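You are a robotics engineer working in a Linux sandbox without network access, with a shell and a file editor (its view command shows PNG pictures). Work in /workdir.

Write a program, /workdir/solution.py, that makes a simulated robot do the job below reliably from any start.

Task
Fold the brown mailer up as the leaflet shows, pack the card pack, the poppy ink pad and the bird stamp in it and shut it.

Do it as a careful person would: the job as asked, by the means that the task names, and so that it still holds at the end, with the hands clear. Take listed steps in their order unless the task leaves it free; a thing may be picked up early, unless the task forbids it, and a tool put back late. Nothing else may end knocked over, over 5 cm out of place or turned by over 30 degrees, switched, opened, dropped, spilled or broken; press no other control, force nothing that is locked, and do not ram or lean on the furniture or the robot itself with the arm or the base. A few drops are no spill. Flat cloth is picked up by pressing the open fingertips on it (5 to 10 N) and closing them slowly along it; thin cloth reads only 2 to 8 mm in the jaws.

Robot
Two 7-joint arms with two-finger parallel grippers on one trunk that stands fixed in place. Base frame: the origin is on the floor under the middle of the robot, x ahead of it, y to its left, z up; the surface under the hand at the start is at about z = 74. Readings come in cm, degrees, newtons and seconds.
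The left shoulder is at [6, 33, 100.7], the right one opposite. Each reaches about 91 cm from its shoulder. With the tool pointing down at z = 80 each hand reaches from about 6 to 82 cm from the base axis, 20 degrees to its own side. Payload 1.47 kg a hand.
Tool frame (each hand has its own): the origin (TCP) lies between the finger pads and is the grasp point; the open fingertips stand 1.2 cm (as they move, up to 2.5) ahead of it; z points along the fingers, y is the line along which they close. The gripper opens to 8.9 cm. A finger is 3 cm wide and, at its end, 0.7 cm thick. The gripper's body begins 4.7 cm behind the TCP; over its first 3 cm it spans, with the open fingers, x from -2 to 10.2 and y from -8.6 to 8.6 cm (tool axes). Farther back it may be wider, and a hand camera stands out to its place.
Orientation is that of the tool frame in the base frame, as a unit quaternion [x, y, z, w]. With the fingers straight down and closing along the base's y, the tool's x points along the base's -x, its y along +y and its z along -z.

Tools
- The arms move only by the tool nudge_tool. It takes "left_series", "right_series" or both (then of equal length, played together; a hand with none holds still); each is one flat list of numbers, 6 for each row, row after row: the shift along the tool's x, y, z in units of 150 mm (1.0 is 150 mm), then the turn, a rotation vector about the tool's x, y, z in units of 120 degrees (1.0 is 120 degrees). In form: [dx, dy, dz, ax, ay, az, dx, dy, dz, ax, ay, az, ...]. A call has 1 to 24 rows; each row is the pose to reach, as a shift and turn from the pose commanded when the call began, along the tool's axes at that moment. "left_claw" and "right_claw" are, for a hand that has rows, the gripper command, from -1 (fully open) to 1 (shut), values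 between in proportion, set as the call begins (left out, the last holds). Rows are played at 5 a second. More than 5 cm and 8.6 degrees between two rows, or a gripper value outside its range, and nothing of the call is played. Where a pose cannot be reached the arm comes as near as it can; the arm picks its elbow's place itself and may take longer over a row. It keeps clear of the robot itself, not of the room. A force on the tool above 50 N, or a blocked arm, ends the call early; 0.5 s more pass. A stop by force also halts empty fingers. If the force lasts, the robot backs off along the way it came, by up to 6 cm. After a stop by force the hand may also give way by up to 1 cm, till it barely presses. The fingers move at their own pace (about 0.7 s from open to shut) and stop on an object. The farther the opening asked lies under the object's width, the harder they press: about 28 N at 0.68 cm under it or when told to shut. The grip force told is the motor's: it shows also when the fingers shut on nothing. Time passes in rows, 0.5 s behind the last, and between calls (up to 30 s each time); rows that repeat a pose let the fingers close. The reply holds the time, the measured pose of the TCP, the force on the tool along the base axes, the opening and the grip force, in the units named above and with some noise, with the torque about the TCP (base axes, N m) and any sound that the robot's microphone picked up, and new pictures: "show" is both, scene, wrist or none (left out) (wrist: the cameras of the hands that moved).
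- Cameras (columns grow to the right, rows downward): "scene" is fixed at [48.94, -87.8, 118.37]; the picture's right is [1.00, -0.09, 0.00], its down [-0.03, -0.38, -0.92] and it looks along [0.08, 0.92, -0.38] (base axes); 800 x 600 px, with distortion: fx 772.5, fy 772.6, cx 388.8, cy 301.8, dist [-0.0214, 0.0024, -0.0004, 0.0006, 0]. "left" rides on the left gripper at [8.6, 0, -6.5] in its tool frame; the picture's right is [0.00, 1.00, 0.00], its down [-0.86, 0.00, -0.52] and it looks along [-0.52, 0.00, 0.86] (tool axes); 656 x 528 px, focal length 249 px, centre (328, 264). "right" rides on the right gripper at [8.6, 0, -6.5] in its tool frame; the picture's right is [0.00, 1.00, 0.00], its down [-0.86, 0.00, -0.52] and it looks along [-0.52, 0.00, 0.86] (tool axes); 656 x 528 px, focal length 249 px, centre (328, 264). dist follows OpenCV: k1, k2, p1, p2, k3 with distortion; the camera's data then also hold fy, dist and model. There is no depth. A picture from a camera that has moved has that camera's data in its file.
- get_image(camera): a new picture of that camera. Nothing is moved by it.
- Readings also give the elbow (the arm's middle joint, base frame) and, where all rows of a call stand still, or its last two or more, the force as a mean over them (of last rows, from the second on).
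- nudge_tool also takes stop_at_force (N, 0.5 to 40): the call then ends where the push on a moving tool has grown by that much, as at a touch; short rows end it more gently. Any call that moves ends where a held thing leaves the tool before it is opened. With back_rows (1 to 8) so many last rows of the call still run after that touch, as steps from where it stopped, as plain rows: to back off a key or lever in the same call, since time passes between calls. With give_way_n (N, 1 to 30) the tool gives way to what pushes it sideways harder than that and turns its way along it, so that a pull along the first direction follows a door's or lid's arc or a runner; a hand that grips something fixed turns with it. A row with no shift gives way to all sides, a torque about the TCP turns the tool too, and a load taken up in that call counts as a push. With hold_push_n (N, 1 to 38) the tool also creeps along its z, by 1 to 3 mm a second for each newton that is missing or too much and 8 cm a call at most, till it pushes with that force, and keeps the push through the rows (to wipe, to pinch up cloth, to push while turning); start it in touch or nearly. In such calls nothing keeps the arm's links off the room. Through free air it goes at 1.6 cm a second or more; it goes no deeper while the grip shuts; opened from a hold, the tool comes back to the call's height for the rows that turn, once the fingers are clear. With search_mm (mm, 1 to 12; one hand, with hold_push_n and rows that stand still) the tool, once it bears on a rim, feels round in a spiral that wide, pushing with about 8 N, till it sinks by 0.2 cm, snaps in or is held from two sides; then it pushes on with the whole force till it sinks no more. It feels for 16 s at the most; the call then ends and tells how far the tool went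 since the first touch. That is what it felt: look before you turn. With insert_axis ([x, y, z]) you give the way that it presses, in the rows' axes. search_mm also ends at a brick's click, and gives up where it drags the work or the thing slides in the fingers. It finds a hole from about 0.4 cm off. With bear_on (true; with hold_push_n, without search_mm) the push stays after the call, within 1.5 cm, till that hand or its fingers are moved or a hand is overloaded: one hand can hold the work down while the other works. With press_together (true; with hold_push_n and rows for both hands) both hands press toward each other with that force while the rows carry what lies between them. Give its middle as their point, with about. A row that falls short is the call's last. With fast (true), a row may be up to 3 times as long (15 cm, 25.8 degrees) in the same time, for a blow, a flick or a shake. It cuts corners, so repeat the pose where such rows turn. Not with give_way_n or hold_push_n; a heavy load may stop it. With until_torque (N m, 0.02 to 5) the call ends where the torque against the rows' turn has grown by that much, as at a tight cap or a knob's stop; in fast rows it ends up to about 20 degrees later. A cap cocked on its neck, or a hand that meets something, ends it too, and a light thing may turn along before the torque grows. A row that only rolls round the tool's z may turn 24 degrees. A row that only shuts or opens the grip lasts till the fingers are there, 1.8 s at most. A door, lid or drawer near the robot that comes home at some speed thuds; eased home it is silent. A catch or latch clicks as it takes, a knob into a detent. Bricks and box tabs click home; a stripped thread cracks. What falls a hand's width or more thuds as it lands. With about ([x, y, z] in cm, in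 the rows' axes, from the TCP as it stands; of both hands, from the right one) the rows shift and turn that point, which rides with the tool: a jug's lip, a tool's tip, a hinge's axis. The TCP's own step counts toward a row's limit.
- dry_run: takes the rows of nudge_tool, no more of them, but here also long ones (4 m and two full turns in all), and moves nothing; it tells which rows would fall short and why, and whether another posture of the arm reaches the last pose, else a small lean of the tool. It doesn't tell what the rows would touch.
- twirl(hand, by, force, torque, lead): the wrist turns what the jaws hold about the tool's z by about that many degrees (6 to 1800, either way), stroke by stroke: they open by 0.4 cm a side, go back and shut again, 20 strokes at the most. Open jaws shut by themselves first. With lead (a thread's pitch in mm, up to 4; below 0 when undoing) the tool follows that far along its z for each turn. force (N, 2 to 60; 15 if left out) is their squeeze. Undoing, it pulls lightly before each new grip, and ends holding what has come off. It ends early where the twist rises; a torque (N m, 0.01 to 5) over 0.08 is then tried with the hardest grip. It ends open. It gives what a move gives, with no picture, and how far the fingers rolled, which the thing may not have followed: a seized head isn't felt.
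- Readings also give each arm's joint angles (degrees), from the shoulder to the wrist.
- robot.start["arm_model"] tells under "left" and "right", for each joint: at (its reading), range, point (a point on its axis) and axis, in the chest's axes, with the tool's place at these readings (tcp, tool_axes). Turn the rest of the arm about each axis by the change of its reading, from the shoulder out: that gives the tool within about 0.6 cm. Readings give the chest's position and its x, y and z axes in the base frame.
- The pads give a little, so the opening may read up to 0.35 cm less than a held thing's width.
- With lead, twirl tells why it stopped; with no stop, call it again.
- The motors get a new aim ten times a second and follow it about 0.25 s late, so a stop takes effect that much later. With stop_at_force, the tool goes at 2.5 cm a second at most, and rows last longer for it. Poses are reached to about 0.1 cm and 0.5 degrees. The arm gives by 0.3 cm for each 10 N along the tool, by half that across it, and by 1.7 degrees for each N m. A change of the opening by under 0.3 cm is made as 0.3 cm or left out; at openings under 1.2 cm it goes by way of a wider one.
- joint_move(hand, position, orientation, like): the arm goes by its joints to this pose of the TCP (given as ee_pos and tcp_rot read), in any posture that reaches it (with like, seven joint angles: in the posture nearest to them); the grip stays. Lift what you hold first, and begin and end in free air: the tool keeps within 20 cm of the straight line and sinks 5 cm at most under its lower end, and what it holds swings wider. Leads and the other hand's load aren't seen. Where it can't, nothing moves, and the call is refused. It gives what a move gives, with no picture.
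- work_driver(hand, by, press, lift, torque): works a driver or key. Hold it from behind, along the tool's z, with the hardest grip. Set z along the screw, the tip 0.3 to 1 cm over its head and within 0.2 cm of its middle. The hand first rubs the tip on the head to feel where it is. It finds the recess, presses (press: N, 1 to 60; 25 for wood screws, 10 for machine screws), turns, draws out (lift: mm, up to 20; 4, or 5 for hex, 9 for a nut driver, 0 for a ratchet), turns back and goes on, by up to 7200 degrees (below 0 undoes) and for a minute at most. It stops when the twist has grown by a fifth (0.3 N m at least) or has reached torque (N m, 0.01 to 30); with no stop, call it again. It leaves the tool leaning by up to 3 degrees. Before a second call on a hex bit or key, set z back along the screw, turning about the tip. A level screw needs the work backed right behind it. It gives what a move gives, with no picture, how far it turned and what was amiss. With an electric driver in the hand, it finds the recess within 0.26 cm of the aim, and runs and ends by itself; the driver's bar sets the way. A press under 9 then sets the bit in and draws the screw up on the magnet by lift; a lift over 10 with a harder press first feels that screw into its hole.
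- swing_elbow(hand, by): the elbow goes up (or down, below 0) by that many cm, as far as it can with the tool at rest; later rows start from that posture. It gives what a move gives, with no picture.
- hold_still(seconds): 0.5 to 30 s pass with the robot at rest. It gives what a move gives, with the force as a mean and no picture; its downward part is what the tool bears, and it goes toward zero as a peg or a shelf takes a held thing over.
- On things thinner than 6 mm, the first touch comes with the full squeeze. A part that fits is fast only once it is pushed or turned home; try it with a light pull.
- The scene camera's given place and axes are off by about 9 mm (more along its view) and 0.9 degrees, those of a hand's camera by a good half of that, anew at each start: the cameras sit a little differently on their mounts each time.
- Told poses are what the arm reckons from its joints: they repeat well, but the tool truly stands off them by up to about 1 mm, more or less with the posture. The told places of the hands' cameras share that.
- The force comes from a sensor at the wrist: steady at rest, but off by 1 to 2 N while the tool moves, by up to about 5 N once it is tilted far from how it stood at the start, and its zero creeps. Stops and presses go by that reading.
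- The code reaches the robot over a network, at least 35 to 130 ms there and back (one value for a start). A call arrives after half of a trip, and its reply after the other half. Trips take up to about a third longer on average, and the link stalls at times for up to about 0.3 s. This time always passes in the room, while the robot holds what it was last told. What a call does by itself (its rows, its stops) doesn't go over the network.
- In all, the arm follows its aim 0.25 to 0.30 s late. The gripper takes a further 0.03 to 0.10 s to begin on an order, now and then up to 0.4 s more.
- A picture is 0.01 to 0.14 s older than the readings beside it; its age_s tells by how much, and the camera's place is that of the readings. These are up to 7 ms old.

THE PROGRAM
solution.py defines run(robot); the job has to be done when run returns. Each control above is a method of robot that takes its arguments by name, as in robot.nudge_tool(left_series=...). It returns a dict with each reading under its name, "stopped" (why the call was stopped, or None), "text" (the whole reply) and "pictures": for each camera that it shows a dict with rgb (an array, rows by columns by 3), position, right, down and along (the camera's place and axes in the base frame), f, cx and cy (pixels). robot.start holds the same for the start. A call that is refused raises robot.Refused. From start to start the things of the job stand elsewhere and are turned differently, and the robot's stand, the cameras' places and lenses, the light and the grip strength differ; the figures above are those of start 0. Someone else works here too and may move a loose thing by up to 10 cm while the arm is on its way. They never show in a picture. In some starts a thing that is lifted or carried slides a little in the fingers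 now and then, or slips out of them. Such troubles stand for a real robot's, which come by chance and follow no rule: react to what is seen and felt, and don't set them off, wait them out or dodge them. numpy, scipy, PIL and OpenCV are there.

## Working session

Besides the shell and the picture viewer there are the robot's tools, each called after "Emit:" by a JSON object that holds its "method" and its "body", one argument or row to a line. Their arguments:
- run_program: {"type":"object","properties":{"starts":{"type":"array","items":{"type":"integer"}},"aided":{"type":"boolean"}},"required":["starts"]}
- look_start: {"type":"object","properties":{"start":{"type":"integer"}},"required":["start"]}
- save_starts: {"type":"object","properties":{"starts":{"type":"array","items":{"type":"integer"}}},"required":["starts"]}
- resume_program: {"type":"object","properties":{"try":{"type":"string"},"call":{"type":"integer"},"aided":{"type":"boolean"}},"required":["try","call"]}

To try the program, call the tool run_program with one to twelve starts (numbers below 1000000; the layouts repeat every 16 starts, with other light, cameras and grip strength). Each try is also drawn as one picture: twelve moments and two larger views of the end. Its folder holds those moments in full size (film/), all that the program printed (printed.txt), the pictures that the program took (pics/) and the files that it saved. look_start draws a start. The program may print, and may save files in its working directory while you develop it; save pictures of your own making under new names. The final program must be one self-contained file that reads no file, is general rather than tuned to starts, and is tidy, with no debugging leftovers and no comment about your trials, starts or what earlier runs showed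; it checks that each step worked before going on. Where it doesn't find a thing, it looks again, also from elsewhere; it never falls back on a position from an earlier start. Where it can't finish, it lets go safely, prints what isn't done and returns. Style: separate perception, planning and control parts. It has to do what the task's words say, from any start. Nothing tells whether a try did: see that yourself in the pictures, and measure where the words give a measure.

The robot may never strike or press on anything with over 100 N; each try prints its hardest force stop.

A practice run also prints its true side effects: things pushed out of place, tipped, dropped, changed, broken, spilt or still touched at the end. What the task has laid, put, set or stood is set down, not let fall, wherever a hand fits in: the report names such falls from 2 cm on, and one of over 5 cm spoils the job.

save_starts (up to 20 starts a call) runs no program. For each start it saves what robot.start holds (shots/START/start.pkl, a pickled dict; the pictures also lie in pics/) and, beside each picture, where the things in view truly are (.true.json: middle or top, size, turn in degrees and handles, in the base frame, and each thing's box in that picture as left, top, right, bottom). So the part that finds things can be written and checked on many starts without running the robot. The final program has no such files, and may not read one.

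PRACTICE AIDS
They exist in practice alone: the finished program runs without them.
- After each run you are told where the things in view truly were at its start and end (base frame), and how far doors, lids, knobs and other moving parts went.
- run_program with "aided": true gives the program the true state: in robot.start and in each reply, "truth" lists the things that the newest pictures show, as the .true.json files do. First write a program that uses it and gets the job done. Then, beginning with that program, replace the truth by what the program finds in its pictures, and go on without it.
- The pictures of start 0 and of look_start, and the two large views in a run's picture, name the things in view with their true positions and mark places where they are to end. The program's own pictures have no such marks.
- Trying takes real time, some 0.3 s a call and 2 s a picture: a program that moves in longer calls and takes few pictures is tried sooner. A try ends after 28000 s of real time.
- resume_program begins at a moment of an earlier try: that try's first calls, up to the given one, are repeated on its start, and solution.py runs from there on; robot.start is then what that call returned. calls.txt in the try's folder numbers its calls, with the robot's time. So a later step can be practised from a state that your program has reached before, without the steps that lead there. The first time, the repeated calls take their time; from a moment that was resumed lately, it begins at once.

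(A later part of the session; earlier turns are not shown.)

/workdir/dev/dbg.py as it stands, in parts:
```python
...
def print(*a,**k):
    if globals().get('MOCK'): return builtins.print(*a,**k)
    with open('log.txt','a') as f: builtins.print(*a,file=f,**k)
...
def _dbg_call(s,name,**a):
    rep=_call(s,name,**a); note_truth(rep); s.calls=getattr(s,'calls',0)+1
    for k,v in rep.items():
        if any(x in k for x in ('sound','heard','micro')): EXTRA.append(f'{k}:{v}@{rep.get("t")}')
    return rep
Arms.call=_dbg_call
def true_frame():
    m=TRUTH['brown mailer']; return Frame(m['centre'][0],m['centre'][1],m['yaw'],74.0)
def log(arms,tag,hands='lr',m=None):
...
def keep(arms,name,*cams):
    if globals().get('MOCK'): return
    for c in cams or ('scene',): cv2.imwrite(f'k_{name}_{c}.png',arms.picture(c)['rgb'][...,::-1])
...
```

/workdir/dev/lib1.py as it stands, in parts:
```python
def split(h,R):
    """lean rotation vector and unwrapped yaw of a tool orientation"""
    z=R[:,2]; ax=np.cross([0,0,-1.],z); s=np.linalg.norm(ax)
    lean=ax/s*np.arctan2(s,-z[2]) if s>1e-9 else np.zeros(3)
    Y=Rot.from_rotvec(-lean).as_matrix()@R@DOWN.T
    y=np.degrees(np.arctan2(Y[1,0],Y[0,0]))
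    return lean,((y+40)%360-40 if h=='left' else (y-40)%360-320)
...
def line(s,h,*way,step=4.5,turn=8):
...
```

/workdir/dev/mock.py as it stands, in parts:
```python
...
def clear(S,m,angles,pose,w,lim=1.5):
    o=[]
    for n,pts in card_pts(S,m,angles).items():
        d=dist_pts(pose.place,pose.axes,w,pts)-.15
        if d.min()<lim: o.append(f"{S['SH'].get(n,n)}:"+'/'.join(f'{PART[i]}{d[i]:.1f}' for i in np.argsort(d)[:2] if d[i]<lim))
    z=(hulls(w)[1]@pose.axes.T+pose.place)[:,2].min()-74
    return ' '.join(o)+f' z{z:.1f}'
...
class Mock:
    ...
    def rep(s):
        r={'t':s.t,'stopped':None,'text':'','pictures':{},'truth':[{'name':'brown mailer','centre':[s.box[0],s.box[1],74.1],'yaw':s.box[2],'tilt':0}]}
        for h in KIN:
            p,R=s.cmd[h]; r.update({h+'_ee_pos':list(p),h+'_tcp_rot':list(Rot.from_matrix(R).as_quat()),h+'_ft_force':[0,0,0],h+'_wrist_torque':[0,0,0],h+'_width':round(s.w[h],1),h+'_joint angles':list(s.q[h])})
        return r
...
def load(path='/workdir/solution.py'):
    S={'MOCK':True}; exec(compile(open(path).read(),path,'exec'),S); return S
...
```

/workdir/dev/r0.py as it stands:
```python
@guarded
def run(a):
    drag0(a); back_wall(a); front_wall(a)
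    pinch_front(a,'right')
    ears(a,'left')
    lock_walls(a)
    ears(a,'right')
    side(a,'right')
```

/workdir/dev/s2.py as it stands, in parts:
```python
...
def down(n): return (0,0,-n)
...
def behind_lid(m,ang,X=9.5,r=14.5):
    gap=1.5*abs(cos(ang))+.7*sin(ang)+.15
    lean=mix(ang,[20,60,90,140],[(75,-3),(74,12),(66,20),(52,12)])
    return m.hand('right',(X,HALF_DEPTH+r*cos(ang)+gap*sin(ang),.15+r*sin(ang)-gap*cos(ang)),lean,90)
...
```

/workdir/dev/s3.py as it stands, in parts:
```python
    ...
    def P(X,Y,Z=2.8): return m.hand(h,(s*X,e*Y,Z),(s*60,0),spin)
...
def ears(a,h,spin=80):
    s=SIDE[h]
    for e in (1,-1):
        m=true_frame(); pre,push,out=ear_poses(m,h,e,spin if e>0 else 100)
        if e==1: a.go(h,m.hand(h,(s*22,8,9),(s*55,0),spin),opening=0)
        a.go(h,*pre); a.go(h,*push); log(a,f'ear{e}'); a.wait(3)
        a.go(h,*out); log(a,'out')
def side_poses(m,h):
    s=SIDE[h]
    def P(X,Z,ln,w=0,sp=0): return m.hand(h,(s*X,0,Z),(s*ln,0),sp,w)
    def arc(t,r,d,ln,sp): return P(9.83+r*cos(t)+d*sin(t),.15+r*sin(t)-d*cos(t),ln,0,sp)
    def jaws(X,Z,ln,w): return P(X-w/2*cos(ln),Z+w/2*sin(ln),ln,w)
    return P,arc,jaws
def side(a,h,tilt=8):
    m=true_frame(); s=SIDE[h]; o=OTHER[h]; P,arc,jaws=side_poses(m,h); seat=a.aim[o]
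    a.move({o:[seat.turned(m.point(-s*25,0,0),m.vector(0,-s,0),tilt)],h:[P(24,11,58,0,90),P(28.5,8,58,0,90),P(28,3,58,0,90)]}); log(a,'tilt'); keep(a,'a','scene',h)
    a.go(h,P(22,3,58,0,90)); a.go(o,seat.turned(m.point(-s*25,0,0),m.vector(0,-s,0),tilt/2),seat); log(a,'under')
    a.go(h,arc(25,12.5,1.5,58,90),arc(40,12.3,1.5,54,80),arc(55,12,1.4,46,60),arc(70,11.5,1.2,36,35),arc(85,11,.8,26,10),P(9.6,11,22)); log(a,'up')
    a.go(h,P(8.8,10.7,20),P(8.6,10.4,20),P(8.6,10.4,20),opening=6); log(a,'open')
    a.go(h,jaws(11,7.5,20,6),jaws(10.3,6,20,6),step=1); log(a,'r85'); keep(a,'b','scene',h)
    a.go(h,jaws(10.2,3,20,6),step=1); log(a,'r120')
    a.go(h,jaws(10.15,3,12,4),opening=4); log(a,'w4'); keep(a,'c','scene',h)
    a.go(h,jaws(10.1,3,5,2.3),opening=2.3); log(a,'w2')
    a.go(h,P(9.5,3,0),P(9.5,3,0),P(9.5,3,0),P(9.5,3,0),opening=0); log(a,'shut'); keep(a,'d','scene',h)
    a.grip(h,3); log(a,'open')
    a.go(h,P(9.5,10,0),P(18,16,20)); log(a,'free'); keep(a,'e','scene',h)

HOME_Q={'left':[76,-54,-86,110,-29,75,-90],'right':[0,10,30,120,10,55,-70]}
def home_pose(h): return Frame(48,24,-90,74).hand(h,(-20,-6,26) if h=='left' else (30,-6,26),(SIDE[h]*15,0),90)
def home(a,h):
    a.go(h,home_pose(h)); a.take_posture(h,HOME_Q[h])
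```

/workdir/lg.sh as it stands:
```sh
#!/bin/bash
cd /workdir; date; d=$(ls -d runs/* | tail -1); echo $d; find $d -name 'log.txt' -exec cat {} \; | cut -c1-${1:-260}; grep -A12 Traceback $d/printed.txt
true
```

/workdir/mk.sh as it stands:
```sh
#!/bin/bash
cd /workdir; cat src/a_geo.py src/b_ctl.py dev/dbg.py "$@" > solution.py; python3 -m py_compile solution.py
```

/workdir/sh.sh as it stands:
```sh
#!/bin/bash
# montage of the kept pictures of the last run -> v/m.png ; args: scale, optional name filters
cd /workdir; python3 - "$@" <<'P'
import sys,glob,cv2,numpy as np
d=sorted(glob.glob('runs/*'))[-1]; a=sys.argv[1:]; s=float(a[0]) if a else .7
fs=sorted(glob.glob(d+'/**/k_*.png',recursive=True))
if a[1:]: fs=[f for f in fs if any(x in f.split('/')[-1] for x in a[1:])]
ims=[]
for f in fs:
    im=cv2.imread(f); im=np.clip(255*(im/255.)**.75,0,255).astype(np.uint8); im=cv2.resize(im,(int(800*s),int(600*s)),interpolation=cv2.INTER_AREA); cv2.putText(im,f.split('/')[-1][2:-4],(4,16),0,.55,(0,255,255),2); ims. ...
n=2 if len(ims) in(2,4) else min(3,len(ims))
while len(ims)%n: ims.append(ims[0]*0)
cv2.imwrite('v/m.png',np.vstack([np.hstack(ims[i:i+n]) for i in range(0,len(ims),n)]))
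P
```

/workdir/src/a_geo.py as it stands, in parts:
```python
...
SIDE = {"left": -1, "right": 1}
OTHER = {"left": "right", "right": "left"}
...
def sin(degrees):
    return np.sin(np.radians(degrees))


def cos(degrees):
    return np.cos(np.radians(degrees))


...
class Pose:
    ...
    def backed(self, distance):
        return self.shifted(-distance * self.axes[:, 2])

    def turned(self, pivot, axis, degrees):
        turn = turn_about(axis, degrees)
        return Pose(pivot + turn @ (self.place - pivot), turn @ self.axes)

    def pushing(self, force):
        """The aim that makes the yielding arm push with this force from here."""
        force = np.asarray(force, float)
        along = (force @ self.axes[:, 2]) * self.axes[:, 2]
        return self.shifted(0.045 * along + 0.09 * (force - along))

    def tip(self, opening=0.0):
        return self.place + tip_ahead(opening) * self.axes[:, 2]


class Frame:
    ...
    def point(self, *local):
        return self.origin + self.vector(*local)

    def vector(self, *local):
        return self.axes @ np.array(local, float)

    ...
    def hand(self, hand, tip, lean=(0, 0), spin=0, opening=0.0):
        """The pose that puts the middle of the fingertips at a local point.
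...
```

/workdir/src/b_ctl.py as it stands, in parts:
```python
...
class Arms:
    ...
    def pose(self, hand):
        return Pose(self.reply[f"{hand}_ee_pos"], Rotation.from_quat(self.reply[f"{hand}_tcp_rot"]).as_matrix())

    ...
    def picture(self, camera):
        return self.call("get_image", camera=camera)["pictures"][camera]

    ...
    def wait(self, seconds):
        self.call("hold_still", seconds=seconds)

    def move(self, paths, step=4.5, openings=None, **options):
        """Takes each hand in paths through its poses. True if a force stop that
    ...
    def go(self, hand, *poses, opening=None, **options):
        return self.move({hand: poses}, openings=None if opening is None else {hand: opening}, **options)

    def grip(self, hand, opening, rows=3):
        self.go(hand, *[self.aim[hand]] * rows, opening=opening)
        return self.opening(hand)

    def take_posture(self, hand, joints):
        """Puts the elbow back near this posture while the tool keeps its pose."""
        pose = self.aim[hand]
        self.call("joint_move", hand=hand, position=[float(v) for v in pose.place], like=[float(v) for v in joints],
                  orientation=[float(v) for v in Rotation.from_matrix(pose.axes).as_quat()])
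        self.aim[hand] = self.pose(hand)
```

```bash
cd /workdir && python3 - <<'P'
s=open('dev/dbg.py').read()
s=s.replace("""    for k,v in rep.items():
        if any(x in k for x in ('sound','heard','micro')): EXTRA.append(f'{k}:{v}@{rep.get("t")}')
""","""    for line in rep.get('text','').split('\\n'):
        if line.strip() and not line.startswith(('t:','left_','right_','chest','left joints','right joints','truth','picture','taken')): EXTRA.append('<'+line[:110]+'>')
""")
open('dev/dbg.py','w').write(s)
P
cat > /tmp/t.py <<'P'
import sys; sys.path.insert(0,'/workdir/dev')
from mock import *
S=load(); m=S['Frame'](47.4,24.5,-90,74); sin,cos=S['sin'],S['cos']
A={'front wall':90,'back wall':90,'left front ear':88,'left back ear':88,'right lid wing':5}
for ly,spin in((0,80),(-12,80),(-20,80),(-20,90),(-20,100),(-12,70)):
  print(ly,spin)
  for (X,Y,ea) in((18,9.8,0),(13.6,9.6,0),(13.9,7.8,0),(13.4,5.8,30),(12,4.3,60),(10,3,85),(7.3,2.6,125),(6,2.9,140)):
    A['right back ear']=ea; print('   ',X,Y,clear(S,m,A,m.hand('right',(X,Y,2.8),(60,ly),spin),0,1.0))
P
python3 /tmp/t.py | sed 's/rbe:[^ ]*//' | awk '{printf "%s%s", $0, (NR%9==0?"\n":";")}' | tr -s ' '
```

```text
0 80; 18 9.8 z1.4; 13.6 9.6 rw:cam0.5 z1.4; 13.9 7.8 rw:cam0.6 z1.4; 13.4 5.8 rw:cam0.1 ro:fing0.8/fing0.8 z1.4; 12 4.3 rw:cam0.9 ro:fing0.8/fing0.9 z1.4; 10 3 ro:fing0.9/fing0.9 z1.4; 7.3 2.6 floor:fing0.9/fing0.9 rw:body0.2/fing20.8 z1.4; 6 2.9 floor:fing0.8/fing0.8 B:fing20.2/knuck0.6 lid:fing20.7 rw:body-0.6/fing20.2 z1.4
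-12 80; 18 9.8 z1.4; 13.6 9.6 rw:cam0.2 z1.4; 13.9 7.8 rw:cam0.4 z1.4; 13.4 5.8 ro:fing0.7/fing0.7 z1.4; 12 4.3 ro:fing0.7/fing0.8 z1.4; 10 3 ro:fing0.8/fing0.9 z1.4; 7.3 2.6 floor:fing0.8/fing0.9 rw:body0.2 z1.4; 6 2.9 floor:fing0.7/fing0.8 rw:body-0.3/knuck0.7 z1.4
-20 80; 18 9.8 z1.3; 13.6 9.6 rw:cam0.1 z1.3; 13.9 7.8 z1.3; 13.4 5.8 ro:fing0.7/fing0.9 z1.3; 12 4.3 ro:fing0.7/fing0.9 z1.3; 10 3 ro:fing0.7/fing0.8 z1.3; 7.3 2.6 floor:fing0.7/fing0.8 rfe:body0.5 z1.3; 6 2.9 floor:fing0.8/fing0.9 rfe:body0.6 rw:body0.6 z1.3
-20 90; 18 9.8 z1.3; 13.6 9.6 rw:cam0.1 z1.3; 13.9 7.8 rw:cam0.6 z1.3; 13.4 5.8 ro:fing0.7/fing0.8 z1.3; 12 4.3 ro:fing0.7/fing0.8 z1.3; 10 3 floor:fing1.0 ro:fing0.7/fing0.8 z1.3; 7.3 2.6 floor:fing0.7/fing0.8 rfe:body0.9 rw:body0.7 z1.3; 6 2.9 floor:fing0.7/fing0.9 rfe:body0.8 rw:body0.4 z1.3
-20 100; 18 9.8 z1.4; 13.6 9.6 rw:cam0.1 z1.4; 13.9 7.8 rw:cam0.6 ro:fing1.0 z1.4; 13.4 5.8 rw:cam0.6 ro:fing0.8/fing0.9 z1.4; 12 4.3 ro:fing0.8/fing0.8 z1.4; 10 3 floor:fing0.9 ro:fing0.8/fing0.8 z1.4; 7.3 2.6 floor:fing0.9/fing0.9 rfe:body0.8 z1.4; 6 2.9 floor:fing0.8/fing0.8 rfe:body0.6 rw:body0.5 z1.4
-12 70; 18 9.8 z1.4; 13.6 9.6 rw:cam0.1 z1.4; 13.9 7.8 z1.4; 13.4 5.8 ro:fing0.7/fing0.8 z1.4; 12 4.3 ro:fing0.7/fing0.9 z1.4; 10 3 rw:body0.9 ro:fing0.7/fing0.9 z1.4; 7.3 2.6 floor:fing0.7/fing0.9 rw:body0.4 z1.4; 6 2.9 floor:fing0.7/fing0.9 rw:body-0.1/knuck0.8 z1.4
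```

```bash
cd /workdir && cat > dev/s4.py <<'P'

def pinch_pose(m,h,X=4.5,Z=3.8,Y=-6.15,w=0): s=SIDE[h]; return m.hand(h,(s*X,Y,Z),(s*35,0),90,w)
def straddle(m,Z,X=-9.5): return m.hand('left',(X,-.1,Z),(0,0),0)
def look(a,*cams):
    for c in cams: a.picture(c)
def pinch_front(a,h):
    m=true_frame()
    a.go(h,pinch_pose(m,h,14,16,-7),pinch_pose(m,h,8.5,9.5,-6.8),pinch_pose(m,h,Y=-6.3),opening=4)
    a.grip(h,0,4)
    a.go(h,pinch_pose(m,h).pushing(down(4))); log(a,'seat',h[0])
def lock_walls(a):
    m=true_frame()
    a.go('left',m.hand('left',(-19,-2,9),(-55,0),90),m.hand('left',(-16,-2,18),(-20,0),70)); a.take_posture('left',HOME_Q['left'])
    a.go('left',m.hand('left',(-14,-1,14),(-10,-6),0),straddle(m,10,-10.2),straddle(m,3,-10),opening=5)
    a.go('left',straddle(m,1.2),straddle(m,1.2),opening=2); a.go('left',straddle(m,.45).pushing(down(8)),step=.5); log(a,'press')
    a.grip('right',4); a.go('right',pinch_pose(m,'right',7,10,-6.5),pinch_pose(m,'right',18,16,-4))
    a.go('right',m.hand('right',(26,12,16),(55,5),90),behind_lid(m,58,22),behind_lid(m,58),opening=0)
    a.go('right',*[behind_lid(m,x) for x in np.linspace(60,94,6)],behind_lid(m,86)); look(a,'scene'); log(a,'lid')
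    a.go('left',straddle(m,1.6)); a.grip('left',0,4); look(a,'scene'); log(a,'pinch')
    a.go('right',behind_lid(m,76),behind_lid(m,76,22),m.hand('right',(26,6,14),(45,0),80)); a.take_posture('right',[0,30,10,110,20,50,-90]); look(a,'scene','right'); log(a,'locked')
    for z in (1.1,.6,.1,-.4,-.8):
        a.go('left',straddle(m,z),straddle(m,z)); log(a,f'z{z}','l')
    a.go('left',straddle(m,a.pose('left').tip()[2]-74).pushing(down(5))); log(a,'eased','l')
def side(a,h,tilt=8,pivot=25):
    m=true_frame(); s=SIDE[h]; o=OTHER[h]; P,arc,jaws=side_poses(m,h); seat=a.aim[o]
    T=lambda t: seat.turned(m.point(-s*pivot,0,0),m.vector(0,-s,0),t)
    a.move({o:[T(tilt)],h:[P(24,11,58,0,90),P(28.5,8,58,0,90),P(28,3,58,0,90)]}); log(a,'tilt')
    a.go(h,P(22,3,58,0,90)); a.go(o,T(tilt/2),seat)
    a.go(h,arc(25,12.5,1.5,58,90),arc(40,12.3,1.5,54,80),arc(55,12,1.4,46,60),arc(70,11.5,1.2,36,35),arc(85,11,.8,26,10),P(9.6,11,22)); log(a,'up')
    a.go(h,P(8.8,10.7,20),P(8.6,10.4,20),P(8.6,10.4,20),opening=6)
    a.go(h,jaws(11,7.5,20,6),jaws(10.3,6,20,6),step=1); look(a,h); log(a,'r85',h[0])
    a.go(h,jaws(10.2,3,20,6),step=1); log(a,'r120',h[0])
    a.go(h,jaws(10.15,2.8,12,4),opening=4); log(a,'w4',h[0])
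    a.go(h,jaws(10.1,2.4,5,2.3),opening=2.3); log(a,'w2',h[0])
    a.go(h,*[P(9.5,2.2,0)]*4,opening=0); log(a,'shut'); keep(a,'d'+h[0],h)
    a.grip(h,3); a.wait(2); log(a,'open')
P
cat > dev/r.py <<'P'
@guarded
def run(a):
    a.picture('scene'); m=true_frame()
    a.grip('left',4); a.move({'left':[a.aim['left'].backed(7),m.hand('left',(-18,-7,18),(-28,0),270),m.hand('left',(-22,-4,18),(-28,0),90)],'right':[m.hand('right',(20,-4,12),(45,0),90)]}); a.take_posture('left',HOME_Q['left'])
    pinch_front(a,'right')
    ears(a,'left')
    lock_walls(a)
    side(a,'right')
P
./mk.sh dev/s2.py dev/s3.py dev/s4.py dev/r.py
```

```text
(no output)
```

Emit:
{"method": "resume_program", "body": {
  "try": "025_start15",
  "call": 48,
  "aided": true
}}

```text
start 15: the program ran to its end; ended at 204 s after 54 calls; force stops 0; side effects: order box left front ear is still touched; order box left back ear is still touched; order box right inner is still touched; picture: runs/030_start15/film.png
truly, at the start (base frame, cm): brown mailer middle [53.7, 23.5, 74.1], turned -89.0 degrees; card pack middle [70.5, -16.4, 75.2], turned -80.0 degrees; brown mailer inside top [54.1, 23.5, 74.3], turned -89.0 degrees; poppy ink pad middle [61.6, -17.6, 75.2], turned -87.0 degrees; bird stamp middle [53.2, -18.7, 75.3], turned -77.0 degrees; brown mailer front wall middle [44.0, 23.3, 74.1], turned to 0.0 degrees (shut 90.0, open 0.0); brown mailer left front ear middle [43.9, 35.6, 74.1], turned to -0.0 degrees (shut 90.0, open 0.0); brown mailer left outer wall middle [53.5, 37.0, 74.1], turned to 0.0 degrees (shut 90.0, open 0.0); brown mailer right front ear middle [44.2, 11.1, 74.1], turned to -0.0 degrees (shut 90.0, open 0.0); brown mailer left wall top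 middle [53.5, 40.9, 74.1], turned to 0.0 degrees (shut 90.0, open 0.0); brown mailer right outer wall middle [53.9, 10.0, 74.1], turned to 0.0 degrees (shut 90.0, open 0.0); brown mailer back wall middle [63.5, 23.6, 74.1], turned to -0.0 degrees (shut 90.0, open 0.0); order tray middle [62.1, -17.5, 74.6], turned -83.0 degrees; brown mailer left inner wall middle [53.4, 44.9, 74.1], turned to 0.0 degrees (shut 90.0, open 0.0); brown mailer left back ear middle [63.2, 35.9, 74.1], turned to 0.0 degrees (shut 90.0, open 0.0); brown mailer right inner wall middle [54.0, 2.1, 74.1], turned to 0.0 degrees (shut 90.0, open 0.0)
truly, at the end (base frame, cm): brown mailer middle [47.4, 24.3, 74.1], turned -90.0 degrees; card pack middle [70.5, -16.4, 75.2], turned -80.0 degrees; brown mailer inside top [47.8, 24.3, 74.3], turned -90.0 degrees; poppy ink pad middle [61.6, -17.6, 75.2], turned -87.0 degrees; bird stamp middle [53.2, -18.7, 75.3], turned -77.0 degrees; brown mailer right inner wall middle [47.3, 15.8, 78.4], turned to 115.4 degrees (shut 90.0, open 0.0); brown mailer right outer wall middle [47.3, 14.4, 77.8], turned to 89.8 degrees (shut 90.0, open 0.0); brown mailer right wall top middle [47.3, 14.7, 81.7], turned to 50.3 degrees (shut 90.0, open 0.0); brown mailer left front ear middle [44.1, 33.8, 77.6], turned to 89.3 degrees (shut 90.0, open 0.0); brown mailer right front ear middle [44.0, 14.8, 77.6], turned to 89.6 degrees (shut 90.0, open 0.0); brown mailer left back ear middle [51.4, 33.8, 78.0], turned to 89.2 degrees (shut 90.0, open 0.0); brown mailer right back ear middle [51.3, 14.7, 78.0], turned to 89.5 degrees (shut 90.0, open 0.0); brown mailer left outer wall middle [47.5, 37.8, 74.2], turned to 0.5 degrees (shut 90.0, open 0.0); brown mailer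 front wall middle [41.3, 24.3, 77.8], turned to 91.2 degrees (shut 90.0, open 0.0); brown mailer back wall middle [54.1, 24.2, 77.8], turned to 81.4 degrees (shut 90.0, open 0.0); brown mailer right lid wing middle [55.5, 12.8, 87.3], turned to 3.5 degrees (shut 90.0, open 0.0)
truly, parts that move: brown mailer front wall turns from 90 (shut) to 0 (open) degrees: 0 at the start, 0 to 92.2 on the way, 91.2 at the end; brown mailer left front ear turns from 90 (shut) to 0 (open) degrees: -0 at the start, -0.9 to 149.5 on the way, 89.3 at the end; brown mailer left outer wall turns from 90 (shut) to 0 (open) degrees: 0 at the start, 0 to 0.9 on the way, 0.5 at the end; brown mailer right front ear turns from 90 (shut) to 0 (open) degrees: -0 at the start, -0 to 90 on the way, 89.6 at the end; brown mailer left wall top turns from 90 (shut) to 0 (open) degrees: 0 at the start, 0 to 0.8 on the way, 0.7 at the end; brown mailer right outer wall turns from 90 (shut) to 0 (open) degrees: 0 at the start, 0 to 90.3 on the way, 89.8 at the end; brown mailer back wall turns from 90 (shut) to 0 (open) degrees: -0 at the start, -0 to 92.2 on the way, 81.4 at the end; brown mailer left inner wall turns from 90 (shut) to 0 (open) degrees: 0 at the start, 0 to 0.3 on the way, 0.3 at the end
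```

```bash
cd /workdir && ./lg.sh 300
```

```text
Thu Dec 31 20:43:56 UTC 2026
runs/030_start15
seat #8 t135 |r[4.4 -6.1 3.5] F[-0.9 -0.3 0.9] w0.27 | F=90 rfe=84 rbe=78 B=71 rw=6 c=(47.4,24.4,74.2,-90.0,0)
ear1 #11 t140 |l[-6.1 2.7 2.8] F[-0.4 0.0 0.5] |r[4.4 -6.2 3.5] F[-0.6 0.2 2.5] w0.31 | B=77 lbe=137 c=(47.5,24.3,74.2,-90.0,0)
out #13 t145 |l[-18.1 2.2 2.8] F[0.4 0.3 -0.2] |r[4.3 -6.2 3.5] F[-0.1 0.5 3.1] w0.27 | B=72 lbe=76
ear-1 #15 t149 |l[-6.1 -2.9 2.8] F[-0.2 1.2 -0.1] |r[4.3 -6.2 3.5] F[1.6 -0.2 3.6] w0.27 | lfe=150 c=(47.5,24.2,74.2,-90.0,0)
out #17 t154 |l[-18.0 -2.3 2.9] F[0.2 0.1 -0.1] |r[4.4 -6.1 3.5] F[-0.1 0.0 3.0] w0.27 | lfe=84 c=(47.4,24.3,74.2,-90.0,0)
press #22 t163 |l[-9.6 -0.1 0.4] F[-1.1 -2.8 7.9] w1.95 |r[4.3 -6.1 3.5] F[-0.7 0.1 2.7] w0.27 | lbe=80 c=(47.4,24.3,74.1,-90.0,0)
lid #27 t170 |l[-9.5 -0.1 0.4] F[-0.7 -2.1 6.9] w1.95 |r[9.5 8.2 14.5] F[-0.4 0.1 -0.3] | F=83 B=86
pinch #30 t173 |l[-9.5 -0.2 1.6] F[0.4 -0.1 -0.2] w0.31 |r[9.4 8.5 14.5] F[-0.2 0.1 -0.4] | lfe=89 lbe=89 c=(47.3,24.3,74.2,-91.0,0)
locked #34 t176 |l[-9.4 -0.3 1.6] F[0.3 0.0 0.0] w0.31 |r[26.0 6.4 14.0] F[-0.0 0.1 -0.8] | c=(47.4,24.4,74.2,-91.0,0)
z1.1 #35 t178 |l[-9.4 -0.3 1.5] F[-0.3 -3.1 8.9] w0.31 | c=(47.4,24.4,74.1,-91.0,0)
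z0.6 #36 t179 |l[-9.4 -0.3 1.0] F[0.1 -1.9 7.6] w0.31 | F=88 B=90
z0.1 #37 t180 |l[-9.4 -0.3 0.8] F[-1.3 -4.1 15.2] w0.31 | F=90 B=92
z-0.4 #38 t180 |l[-9.4 -0.2 0.6] F[-2.0 -6.4 22.4] w0.31 | F=92
z-0.8 #39 t182 |l[-9.4 -0.2 0.6] F[-2.7 -8.8 29.2] w0.31 | 
eased #40 t182 |l[-9.4 -0.2 0.6] F[0.9 0.7 3.4] w0.31 | 
tilt #41 t184 |l[-9.4 -0.1 2.5] F[0.0 0.0 -0.9] w0.31 |r[28.3 -0.3 2.9] F[0.0 0.3 -0.6] | c=(47.3,24.7,77.3,-90.0,8)
up #44 t191 |l[-9.3 -0.1 0.5] F[-0.8 -0.6 4.4] w0.31 |r[9.7 -0.2 11.0] F[1.4 0.4 -0.6] | ri=6 rt=8 ro=90 rfe=90 rbe=90 B=80 lbe=91 rw=4 c=(47.4,24.5,74.2,-90.0,0)
r85 #47 t194 |r[7.6 -0.2 7.1] F[1.1 -0.1 2.2] w5.97 | ri=23 rt=63 rbe=94 c=(47.4,24.5,74.1,-90.0,0)
r120 #48 t195 |r[7.4 -0.2 4.1] F[-0.5 0.4 1.9] w6.01 | ri=55 rt=65
w4 #49 t196 |r[8.2 -0.3 3.2] F[-1.4 -0.5 1.6] w4.06 | ri=84 rt=61 c=(47.4,24.4,74.1,-90.0,0)
w2 #50 t198 |r[8.7 -0.3 2.9] F[-1.1 -1.7 6.4] w2.54 | ri=104 rt=57 rbe=91
shut #51 t200 |l[-9.4 -0.1 0.5] F[-0.1 0.2 3.7] w0.27 |r[9.5 -0.3 2.6] F[1.9 -3.3 9.0] w0.94 | ri=120 rt=59
open #54 t204 |l[-9.5 -0.1 0.5] F[0.6 -0.1 4.1] w0.31 |r[9.4 -0.3 2.7] F[-1.2 -0.4 -0.1] w3.04 | ri=115 rt=50 lbe=89 c=(47.4,24.3,74.1,-90.0,0)
```

```bash
cd /workdir && cat > dev/r.py <<'P'
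@guarded
def run(a):
    look(a,'scene','right'); m=true_frame(); h='right'; s=1; o='left'; P,arc,jaws=side_poses(m,h)
    def L(t): look(a,'left','right'); log(a,t); print('    torque',np.round(np.array(a.reply['left_wrist_torque'])@m.axes*100))
    L('start'); a.aim[o]=seat=a.aim[o].pushing(down(4))
    T=lambda t: seat.turned(m.point(-s*25,0,0),m.vector(0,-s,0),t)
    a.move({o:[T(8)],h:[P(24,11,58,0,90),P(28.5,8,58,0,90),P(28,3,58,0,90)]}); L('tilt'); keep(a,'a','left')
    a.go(h,P(22,3,58,0,90)); L('in'); a.go(o,T(4),seat); L('seat')
    a.go(h,arc(25,12.5,1.5,58,90),arc(40,12.3,1.5,54,80),arc(55,12,1.4,46,60)); L('55')
    a.go(h,arc(70,11.5,1.2,36,35)); L('70'); a.go(h,arc(85,11,.8,26,10)); L('85'); a.go(h,P(9.6,11,22)); L('up'); keep(a,'b','left','right')
P
./mk.sh dev/s2.py dev/s3.py dev/s4.py dev/r.py; sed -n 86,90p runs/030*/calls.txt
```

```text
86 180.5 s nudge_tool
87 181.5 s nudge_tool
88 182.2 s nudge_tool
89 184.2 s nudge_tool
90 185.3 s nudge_tool
```

Emit:
{"method": "resume_program", "body": {
  "try": "030_start15",
  "call": 88,
  "aided": true
}}

```text
start 15: the program ran to its end; ended at 193 s after 28 calls; force stops 0; side effects: order box left front ear is still touched; order box left back ear is still touched; order box right inner is still touched; picture: runs/031_start15/film.png
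truly, at the start (base frame, cm): brown mailer middle [53.7, 23.5, 74.1], turned -89.0 degrees; card pack middle [70.5, -16.4, 75.2], turned -80.0 degrees; brown mailer inside top [54.1, 23.5, 74.3], turned -89.0 degrees; poppy ink pad middle [61.6, -17.6, 75.2], turned -87.0 degrees; bird stamp middle [53.2, -18.7, 75.3], turned -77.0 degrees; brown mailer front wall middle [44.0, 23.3, 74.1], turned to 0.0 degrees (shut 90.0, open 0.0); brown mailer left front ear middle [43.9, 35.6, 74.1], turned to -0.0 degrees (shut 90.0, open 0.0); brown mailer left outer wall middle [53.5, 37.0, 74.1], turned to 0.0 degrees (shut 90.0, open 0.0); brown mailer right front ear middle [44.2, 11.1, 74.1], turned to -0.0 degrees (shut 90.0, open 0.0); brown mailer left wall top middle [53.5, 40.9, 74.1], turned to 0.0 degrees (shut 90.0, open 0.0); brown mailer right outer wall middle [53.9, 10.0, 74.1], turned to 0.0 degrees (shut 90.0, open 0.0); brown mailer back wall middle [63.5, 23.6, 74.1], turned to -0.0 degrees (shut 90.0, open 0.0); order tray middle [62.1, -17.5, 74.6], turned -83.0 degrees; brown mailer left inner wall middle [53.4, 44.9, 74.1], turned to 0.0 degrees (shut 90.0, open 0.0); brown mailer left back ear middle [63.2, 35.9, 74.1], turned to 0.0 degrees (shut 90.0, open 0.0); brown mailer right inner wall middle [54.0, 2.1, 74.1], turned to 0.0 degrees (shut 90.0, open 0.0)
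truly, at the end (base frame, cm): brown mailer middle [47.5, 24.5, 74.2], turned -90.0 degrees; card pack middle [70.5, -16.4, 75.2], turned -80.0 degrees; poppy ink pad middle [61.6, -17.6, 75.2], turned -87.0 degrees; bird stamp middle [53.2, -18.7, 75.3], turned -77.0 degrees; brown mailer right inner wall middle [47.5, 15.7, 85.6], turned to 5.9 degrees (shut 90.0, open 0.0); brown mailer left front ear middle [44.2, 34.0, 77.6], turned to 90.5 degrees (shut 90.0, open 0.0); brown mailer left back ear middle [51.5, 34.0, 78.1], turned to 90.6 degrees (shut 90.0, open 0.0); brown mailer left outer wall middle [47.4, 38.0, 74.2], turned to 0.6 degrees (shut 90.0, open 0.0); brown mailer right wall top middle [47.5, 14.8, 81.8], turned to 7.1 degrees (shut 90.0, open 0.0); brown mailer left wall top middle [47.4, 42.0, 74.2], turned to 0.7 degrees (shut 90.0, open 0.0); brown mailer right lid wing middle [56.1, 13.1, 87.2], turned to 4.6 degrees (shut 90.0, open 0.0); brown mailer right outer wall middle [47.5, 14.7, 77.8], turned to 90.3 degrees (shut 90.0, open 0.0); brown mailer right back ear middle [51.6, 15.0, 78.1], turned to 90.0 degrees (shut 90.0, open 0.0); brown mailer front wall middle [41.4, 24.5, 77.8], turned to 91.8 degrees (shut 90.0, open 0.0); brown mailer back wall middle [54.3, 24.5, 77.8], turned to 79.1 degrees (shut 90.0, open 0.0); brown mailer left inner wall middle [47.4, 45.9, 74.3], turned to 0.3 degrees (shut 90.0, open 0.0)
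truly, parts that move: brown mailer front wall turns from 90 (shut) to 0 (open) degrees: 0 at the start, 0 to 92.2 on the way, 91.8 at the end; brown mailer left front ear turns from 90 (shut) to 0 (open) degrees: -0 at the start, -0.9 to 149.5 on the way, 90.5 at the end; brown mailer left outer wall turns from 90 (shut) to 0 (open) degrees: 0 at the start, 0 to 1 on the way, 0.6 at the end; brown mailer right front ear turns from 90 (shut) to 0 (open) degrees: -0 at the start, -0 to 90 on the way, 90 at the end; brown mailer left wall top turns from 90 (shut) to 0 (open) degrees: 0 at the start, 0 to 0.8 on the way, 0.7 at the end; brown mailer right outer wall turns from 90 (shut) to 0 (open) degrees: 0 at the start, 0 to 90.3 on the way, 90.3 at the end; brown mailer back wall turns from 90 (shut) to 0 (open) degrees: -0 at the start, -0 to 92.2 on the way, 79.1 at the end; brown mailer left inner wall turns from 90 (shut) to 0 (open) degrees: 0 at the start, 0 to 0.3 on the way, 0.3 at the end
```

```bash
cd /workdir && ./lg.sh 300; ./sh.sh .7
```

```text
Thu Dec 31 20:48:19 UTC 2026
runs/031_start15
start #4 t182 |l[-9.4 -0.2 0.6] F[0.9 0.7 3.4] w0.31 |r[26.0 6.4 14.0] F[-0.2 -0.1 -0.9] | lfe=90 lbe=90 F=92 B=92 rw=6 rfe=84 c=(47.4,24.4,74.1,-91.0,0)
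    torque [ 7.  3. -4.]
tilt #7 t184 |l[-9.4 -0.2 2.5] F[-0.0 -0.2 -0.9] w0.31 |r[28.2 -0.5 2.9] F[-0.1 0.4 -0.5] | c=(47.4,24.6,77.3,-90.0,8)
    torque [1. 6. 0.]
in #11 t186 |l[-9.3 -0.2 2.5] F[0.3 -0.4 -0.7] w0.31 |r[22.3 -0.3 2.9] F[-0.2 0.2 -0.4] | c=(47.4,24.7,77.3,-90.0,8)
    torque [ 4. 11.  0.]
seat #14 t187 |l[-9.4 -0.2 0.7] F[-0.6 -1.7 6.7] w0.31 |r[21.9 -0.5 2.9] F[0.0 0.1 -2.0] | ri=10 rt=11 ro=10 c=(47.5,24.3,74.3,-90.0,1)
    torque [ 28. -30.   4.]
55 #17 t189 |l[-9.4 -0.1 0.8] F[0.1 -0.7 8.4] w0.31 |r[17.7 -0.4 9.2] F[0.6 -0.5 -0.8] | F=90 B=89 ri=6 rt=7 ro=51 c=(47.5,24.3,74.2,-90.0,0)
    torque [ 1. -6. -3.]
70 #20 t190 |l[-9.3 -0.3 0.7] F[-3.1 -1.1 8.7] w0.31 |r[15.4 0.1 10.6] F[5.7 0.5 0.3] | ri=-1 rt=0 ro=67 rbe=88 c=(47.5,24.6,74.3,-91.0,1)
    torque [  4. -27. -13.]
85 #23 t192 |l[-9.4 -0.2 0.5] F[-1.1 -0.3 4.8] w0.31 |r[11.9 -0.0 10.9] F[1.4 0.5 -0.2] | F=92 ri=5 rfe=89 rt=6 ro=82 c=(47.5,24.5,74.1,-90.0,0)
    torque [-18.  -3.  -7.]
up #26 t193 |l[-9.4 -0.2 0.5] F[-0.9 0.5 4.4] w0.31 |r[9.9 -0.3 10.9] F[1.2 -0.3 -0.1] | B=79 ro=90 rbe=90 c=(47.5,24.5,74.2,-90.0,0)
    torque [-16.  -5.  -3.]
```

View /workdir/v/m.png

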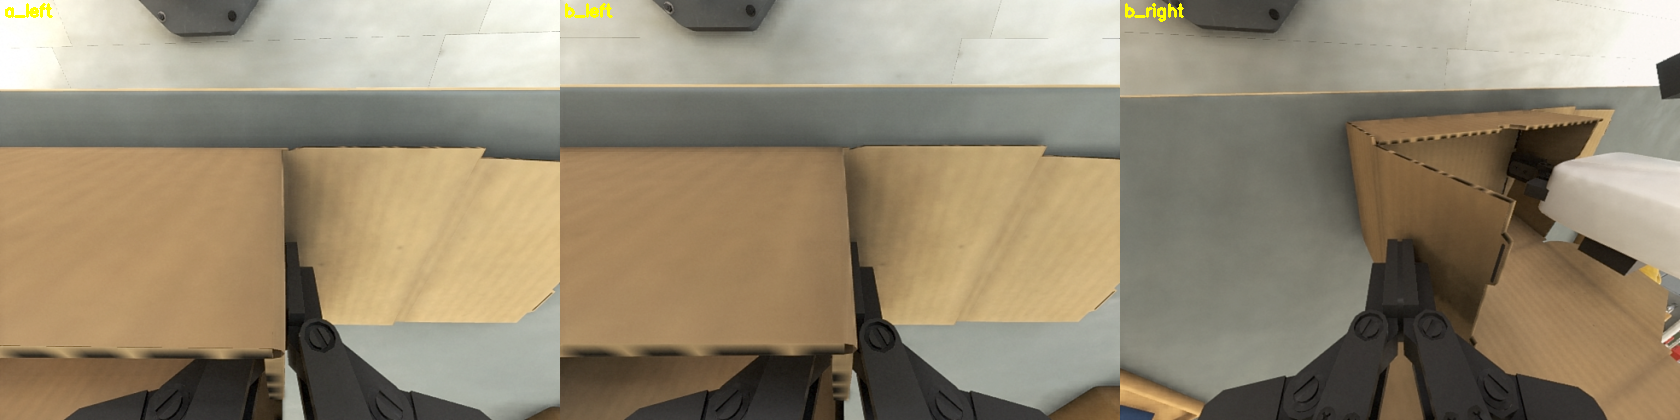

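```bash
cd /workdir && python3 - <<'P'
s=open('dev/s4.py').read()
a=s.index("    for z in (1.1,.6"); b=s.index("def side(")
s=s[:a]+s[b:]
s=s.replace("def side(a,h,tilt=8,pivot=25):","def side(a,h,tilt=8,pivot=25,screw=True):")
s=s.replace("""P(9.6,11,22)); log(a,'up')
""","""P(9.6,11,22)); look(a,h,'scene'); log(a,'up')
    if screw:
        a.go(o,straddle(m,.8).pushing(down(16)),step=.5); look(a,h,'scene'); log(a,'screw')
        a.go(o,straddle(m,a.pose('left').tip()[2]-74).pushing(down(6)))
""")
open('dev/s4.py','w').write(s)
P
cat > dev/r.py <<'P'
@guarded
def run(a):
    look(a,'scene','right'); a.go('left',a.aim['left'].pushing(down(4)))
    side(a,'right'); look(a,'scene'); log(a,'end')
P
./mk.sh dev/s2.py dev/s3.py dev/s4.py dev/r.py; sed -n 80,83p runs/030*/calls.txt
```

```text
80 176.5 s joint_move
81 176.6 s get_image
82 176.6 s get_image
83 177.6 s nudge_tool
```

Emit:
{"method": "resume_program", "body": {
  "try": "030_start15",
  "call": 82,
  "aided": true
}}

```text
start 15: the program ran to its end; ended at 200 s after 24 calls; force stops 0; side effects: order box left front ear is still touched; order box left back ear is still touched; order box right inner is still touched; picture: runs/032_start15/film.png
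truly, at the start (base frame, cm): brown mailer middle [53.7, 23.5, 74.1], turned -89.0 degrees; card pack middle [70.5, -16.4, 75.2], turned -80.0 degrees; brown mailer inside top [54.1, 23.5, 74.3], turned -89.0 degrees; poppy ink pad middle [61.6, -17.6, 75.2], turned -87.0 degrees; bird stamp middle [53.2, -18.7, 75.3], turned -77.0 degrees; brown mailer front wall middle [44.0, 23.3, 74.1], turned to 0.0 degrees (shut 90.0, open 0.0); brown mailer left front ear middle [43.9, 35.6, 74.1], turned to -0.0 degrees (shut 90.0, open 0.0); brown mailer left outer wall middle [53.5, 37.0, 74.1], turned to 0.0 degrees (shut 90.0, open 0.0); brown mailer right front ear middle [44.2, 11.1, 74.1], turned to -0.0 degrees (shut 90.0, open 0.0); brown mailer left wall top middle [53.5, 40.9, 74.1], turned to 0.0 degrees (shut 90.0, open 0.0); brown mailer right outer wall middle [53.9, 10.0, 74.1], turned to 0.0 degrees (shut 90.0, open 0.0); brown mailer back wall middle [63.5, 23.6, 74.1], turned to -0.0 degrees (shut 90.0, open 0.0); order tray middle [62.1, -17.5, 74.6], turned -83.0 degrees; brown mailer left inner wall middle [53.4, 44.9, 74.1], turned to 0.0 degrees (shut 90.0, open 0.0); brown mailer left back ear middle [63.2, 35.9, 74.1], turned to 0.0 degrees (shut 90.0, open 0.0); brown mailer right inner wall middle [54.0, 2.1, 74.1], turned to 0.0 degrees (shut 90.0, open 0.0)
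truly, at the end (base frame, cm): brown mailer middle [47.7, 24.4, 74.1], turned -91.0 degrees; card pack middle [70.5, -16.4, 75.2], turned -80.0 degrees; brown mailer inside top [48.1, 24.4, 74.3], turned -91.0 degrees; poppy ink pad middle [61.6, -17.6, 75.2], turned -87.0 degrees; bird stamp middle [53.2, -18.7, 75.3], turned -77.0 degrees; brown mailer right inner wall middle [47.5, 15.9, 78.5], turned to 121.1 degrees (shut 90.0, open 0.0); brown mailer right outer wall middle [47.5, 14.5, 77.8], turned to 89.9 degrees (shut 90.0, open 0.0); brown mailer right wall top middle [47.5, 14.8, 81.7], turned to 44.4 degrees (shut 90.0, open 0.0); brown mailer left front ear middle [44.4, 33.9, 77.7], turned to 89.6 degrees (shut 90.0, open 0.0); brown mailer right front ear middle [44.2, 14.9, 77.7], turned to 89.6 degrees (shut 90.0, open 0.0); brown mailer left back ear middle [51.1, 33.8, 77.6], turned to 89.6 degrees (shut 90.0, open 0.0); brown mailer right back ear middle [50.8, 14.8, 77.6], turned to 89.6 degrees (shut 90.0, open 0.0); brown mailer left outer wall middle [47.8, 37.9, 74.2], turned to 0.5 degrees (shut 90.0, open 0.0); brown mailer right lid wing middle [53.6, 12.9, 87.5], turned to -1.6 degrees (shut 90.0, open 0.0); brown mailer front wall middle [41.5, 24.5, 77.8], turned to 90.1 degrees (shut 90.0, open 0.0); brown mailer back wall middle [53.7, 24.3, 77.8], turned to 91.2 degrees (shut 90.0, open 0.0)
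truly, parts that move: brown mailer front wall turns from 90 (shut) to 0 (open) degrees: 0 at the start, 0 to 90.6 on the way, 90.1 at the end; brown mailer left front ear turns from 90 (shut) to 0 (open) degrees: -0 at the start, -0.9 to 149.5 on the way, 89.6 at the end; brown mailer left outer wall turns from 90 (shut) to 0 (open) degrees: 0 at the start, 0 to 0.7 on the way, 0.5 at the end; brown mailer right front ear turns from 90 (shut) to 0 (open) degrees: -0 at the start, -0 to 90.1 on the way, 89.6 at the end; brown mailer left wall top turns from 90 (shut) to 0 (open) degrees: 0 at the start, 0 to 0.8 on the way, 0.7 at the end; brown mailer right outer wall turns from 90 (shut) to 0 (open) degrees: 0 at the start, -0.2 to 90.5 on the way, 89.9 at the end; brown mailer back wall turns from 90 (shut) to 0 (open) degrees: -0 at the start, -0 to 92.1 on the way, 91.2 at the end; brown mailer left inner wall turns from 90 (shut) to 0 (open) degrees: 0 at the start, 0 to 0.1 on the way, 0.1 at the end
```

```bash
cd /workdir && ./lg.sh 300; ./sh.sh .7
```

```text
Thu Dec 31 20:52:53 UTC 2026
runs/032_start15
tilt #4 t180 |l[-9.5 -0.2 3.5] F[0.2 0.1 -0.9] w0.31 |r[28.2 -0.6 2.9] F[-0.2 0.3 -0.4] | lfe=90 lbe=90 F=82 B=85 rw=6 rfe=84 c=(47.5,24.6,77.3,-90.0,7)
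up #9 t186 |l[-9.4 -0.3 1.5] F[-0.9 -0.7 3.2] w0.31 |r[9.7 -0.0 10.9] F[1.5 0.9 -0.3] | ri=7 rfe=90 rt=8 ro=90 rbe=90 c=(47.4,24.4,74.2,-91.0,0)
screw #12 t187 |l[-9.4 -0.2 0.8] F[-0.3 -5.9 16.1] w0.31 |r[9.6 -0.2 11.0] F[1.2 0.2 0.0] | F=91 B=92 rw=-8 c=(47.5,24.4,74.2,-91.0,0)
r85 #16 t191 |r[7.6 -0.2 7.1] F[0.9 -0.3 2.1] w6.04 | rw=-3 ri=68 rt=22 c=(47.6,24.6,74.1,-91.0,0)
r120 #17 t192 |r[7.6 -0.3 4.1] F[-0.2 0.1 1.1] w6.04 | ri=101
w4 #18 t194 |r[8.3 -0.4 3.2] F[-1.7 0.1 0.4] w4.02 | ri=125 rt=20 c=(47.7,24.5,74.1,-91.0,0)
w2 #19 t194 |r[8.7 -0.4 2.9] F[-3.4 0.5 4.3] w2.42 | ri=135 rt=25 c=(47.7,24.4,74.1,-91.0,0)
shut #20 t196 |l[-9.5 -0.3 0.8] F[0.9 -0.4 5.3] w0.31 |r[9.4 -0.4 2.5] F[-1.1 -0.7 4.6] w1.17 | ri=127 rt=50
open #23 t200 |l[-9.4 -0.3 0.8] F[0.9 -0.4 5.5] w0.31 |r[9.4 -0.4 2.5] F[-0.9 -0.6 0.6] w3.0 | ri=121 rt=44
end #24 t200 |l[-9.4 -0.3 0.8] F[0.9 -0.4 5.5] w0.31 |r[9.4 -0.4 2.5] F[-0.9 -0.6 0.6] w3.0 | 
```

```bash
cd /workdir && python3 - <<'P'
s=open('dev/s4.py').read()
s=s[:s.index("def side(")]
s+='''def side_poses(m,h):
    s=SIDE[h]
    def P(X,Z,ln,w=0,sp=0): return m.hand(h,(s*X,-.5,Z),(s*ln,-3),sp,w)
    def arc(t,r,d,ln,sp): return P(9.83+r*cos(t)+d*sin(t),.15+r*sin(t)-d*cos(t),ln,0,sp)
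    def edge(X,Z,ln,w=3.5): return P(X+(w/2+.7)*cos(ln),Z-(w/2+.7)*sin(ln),ln,w)
    def roll(t,r,ln): return edge(9.83-r*sin(t)+.15*cos(t),7.46+r*cos(t)+.15*sin(t),ln)
    return P,arc,edge,roll
def side(a,h,tilt=8,pivot=25,screw=True):
    m=true_frame(); s=SIDE[h]; o=OTHER[h]; P,arc,edge,roll=side_poses(m,h); seat=a.aim[o]
    T=lambda t: seat.turned(m.point(-s*pivot,0,0),m.vector(0,-s,0),t)
    a.move({o:[T(tilt)],h:[P(24,11,58,0,90),P(28.5,8,58,0,90),P(28,3,58,0,90)]}); log(a,'tilt')
    a.go(h,P(22,3,58,0,90)); a.go(o,T(tilt/2),seat)
    a.go(h,arc(25,12.5,1.5,58,90),arc(40,12.3,1.5,54,80),arc(55,12,1.4,46,55),arc(68,11,1.2,38,20)); log(a,'68',h[0])
    a.go(h,edge(12.6,9.5,34),edge(11,9.7,33),roll(0,2.2,32),opening=3.5); look(a,h,'scene'); log(a,'up')
    if screw:
        a.go(o,straddle(m,.8).pushing(down(15)),step=.5); look(a,h,'scene'); log(a,'screw')
        a.go(o,straddle(m,a.pose('left').tip()[2]-74).pushing(down(8)))
    a.go(h,roll(20,2.2,31),roll(45,2.3,28),step=.5); look(a,h); log(a,'r45',h[0])
    a.go(h,roll(70,2.5,22),roll(95,2.8,15),step=.5); log(a,'r95',h[0])
    a.go(h,roll(120,3.6,8),step=.5); log(a,'r120',h[0])
    a.go(h,P(8.55,2.4,0,3.5),step=.8); log(a,'down',h[0])
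    a.go(h,*[P(9.15,2,0,2)]*2,opening=2); log(a,'w2',h[0])
    a.go(h,*[P(9.5,2,0)]*4,opening=0); log(a,'shut'); keep(a,'d'+h[0],h)
    a.grip(h,3); a.wait(2); log(a,'open')
'''
open('dev/s4.py','w').write(s)
P
sed -i "s/    ears(a,'left')/    ears(a,'left')/" dev/r0.py; ./mk.sh dev/s2.py dev/s3.py dev/s4.py dev/r0.py;  python3 dev/mock.py 47.4 24.5 -90 | tail -11 | cut -c1-140; ./mk.sh dev/s2.py dev/s3.py dev/s4.py dev/r.py
```

```text
tilt       t153 |l lim34(J7) sv12.1 dq7 [91 -64 -93 134 -66 65 -141] |r lim21(J7) sv7.7 dq7 [-18 29 36 132 84 39 -154] hh23 aa39
68         t158 |l lim38(J7) sv12.0 dq4 [98 -60 -96 135 -71 65 -134] |r lim8(J7) sv5.7 dq5 [6 22 37 123 50 19 -167] hh18 aa27
up         t159 |r lim-1(J7) sv5.9 dq5 [17 26 29 118 32 18 -167] hh14 aa22
screw      t160 |l lim42(J7) sv12.0 dq1 [99 -60 -99 135 -73 64 -133] hh14 aa22
r45        t163 |l lim42(J7) sv11.9 dq1 [99 -61 -100 134 -74 63 -133] |r lim9(J7) sv6.6 dq3 [25 27 22 114 24 21 -157] hh13 aa19
r95        t164 |r lim23(J7) sv7.9 dq5 [40 31 8 103 7 34 -138] hh10 aa15
r120       t165 |r lim39(J7) sv9.4 dq3 [45 35 4 96 1 41 -132] hh9 aa12
down       t167 |r lim45(J7) sv8.5 dq3 [50 43 1 86 -4 49 -127] hh7 aa9
w2         t168 |r lim48(J7) sv8.6 dq2 [50 42 1 88 -4 48 -127] hh8 aa9
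shut       t169 |r lim48(J7) sv8.7 dq1 [50 42 1 89 -4 48 -127] hh8 aa10
open       t172 |r lim48(J7) sv8.7 dq0 [50 42 1 89 -4 48 -127] hh8 aa10
```

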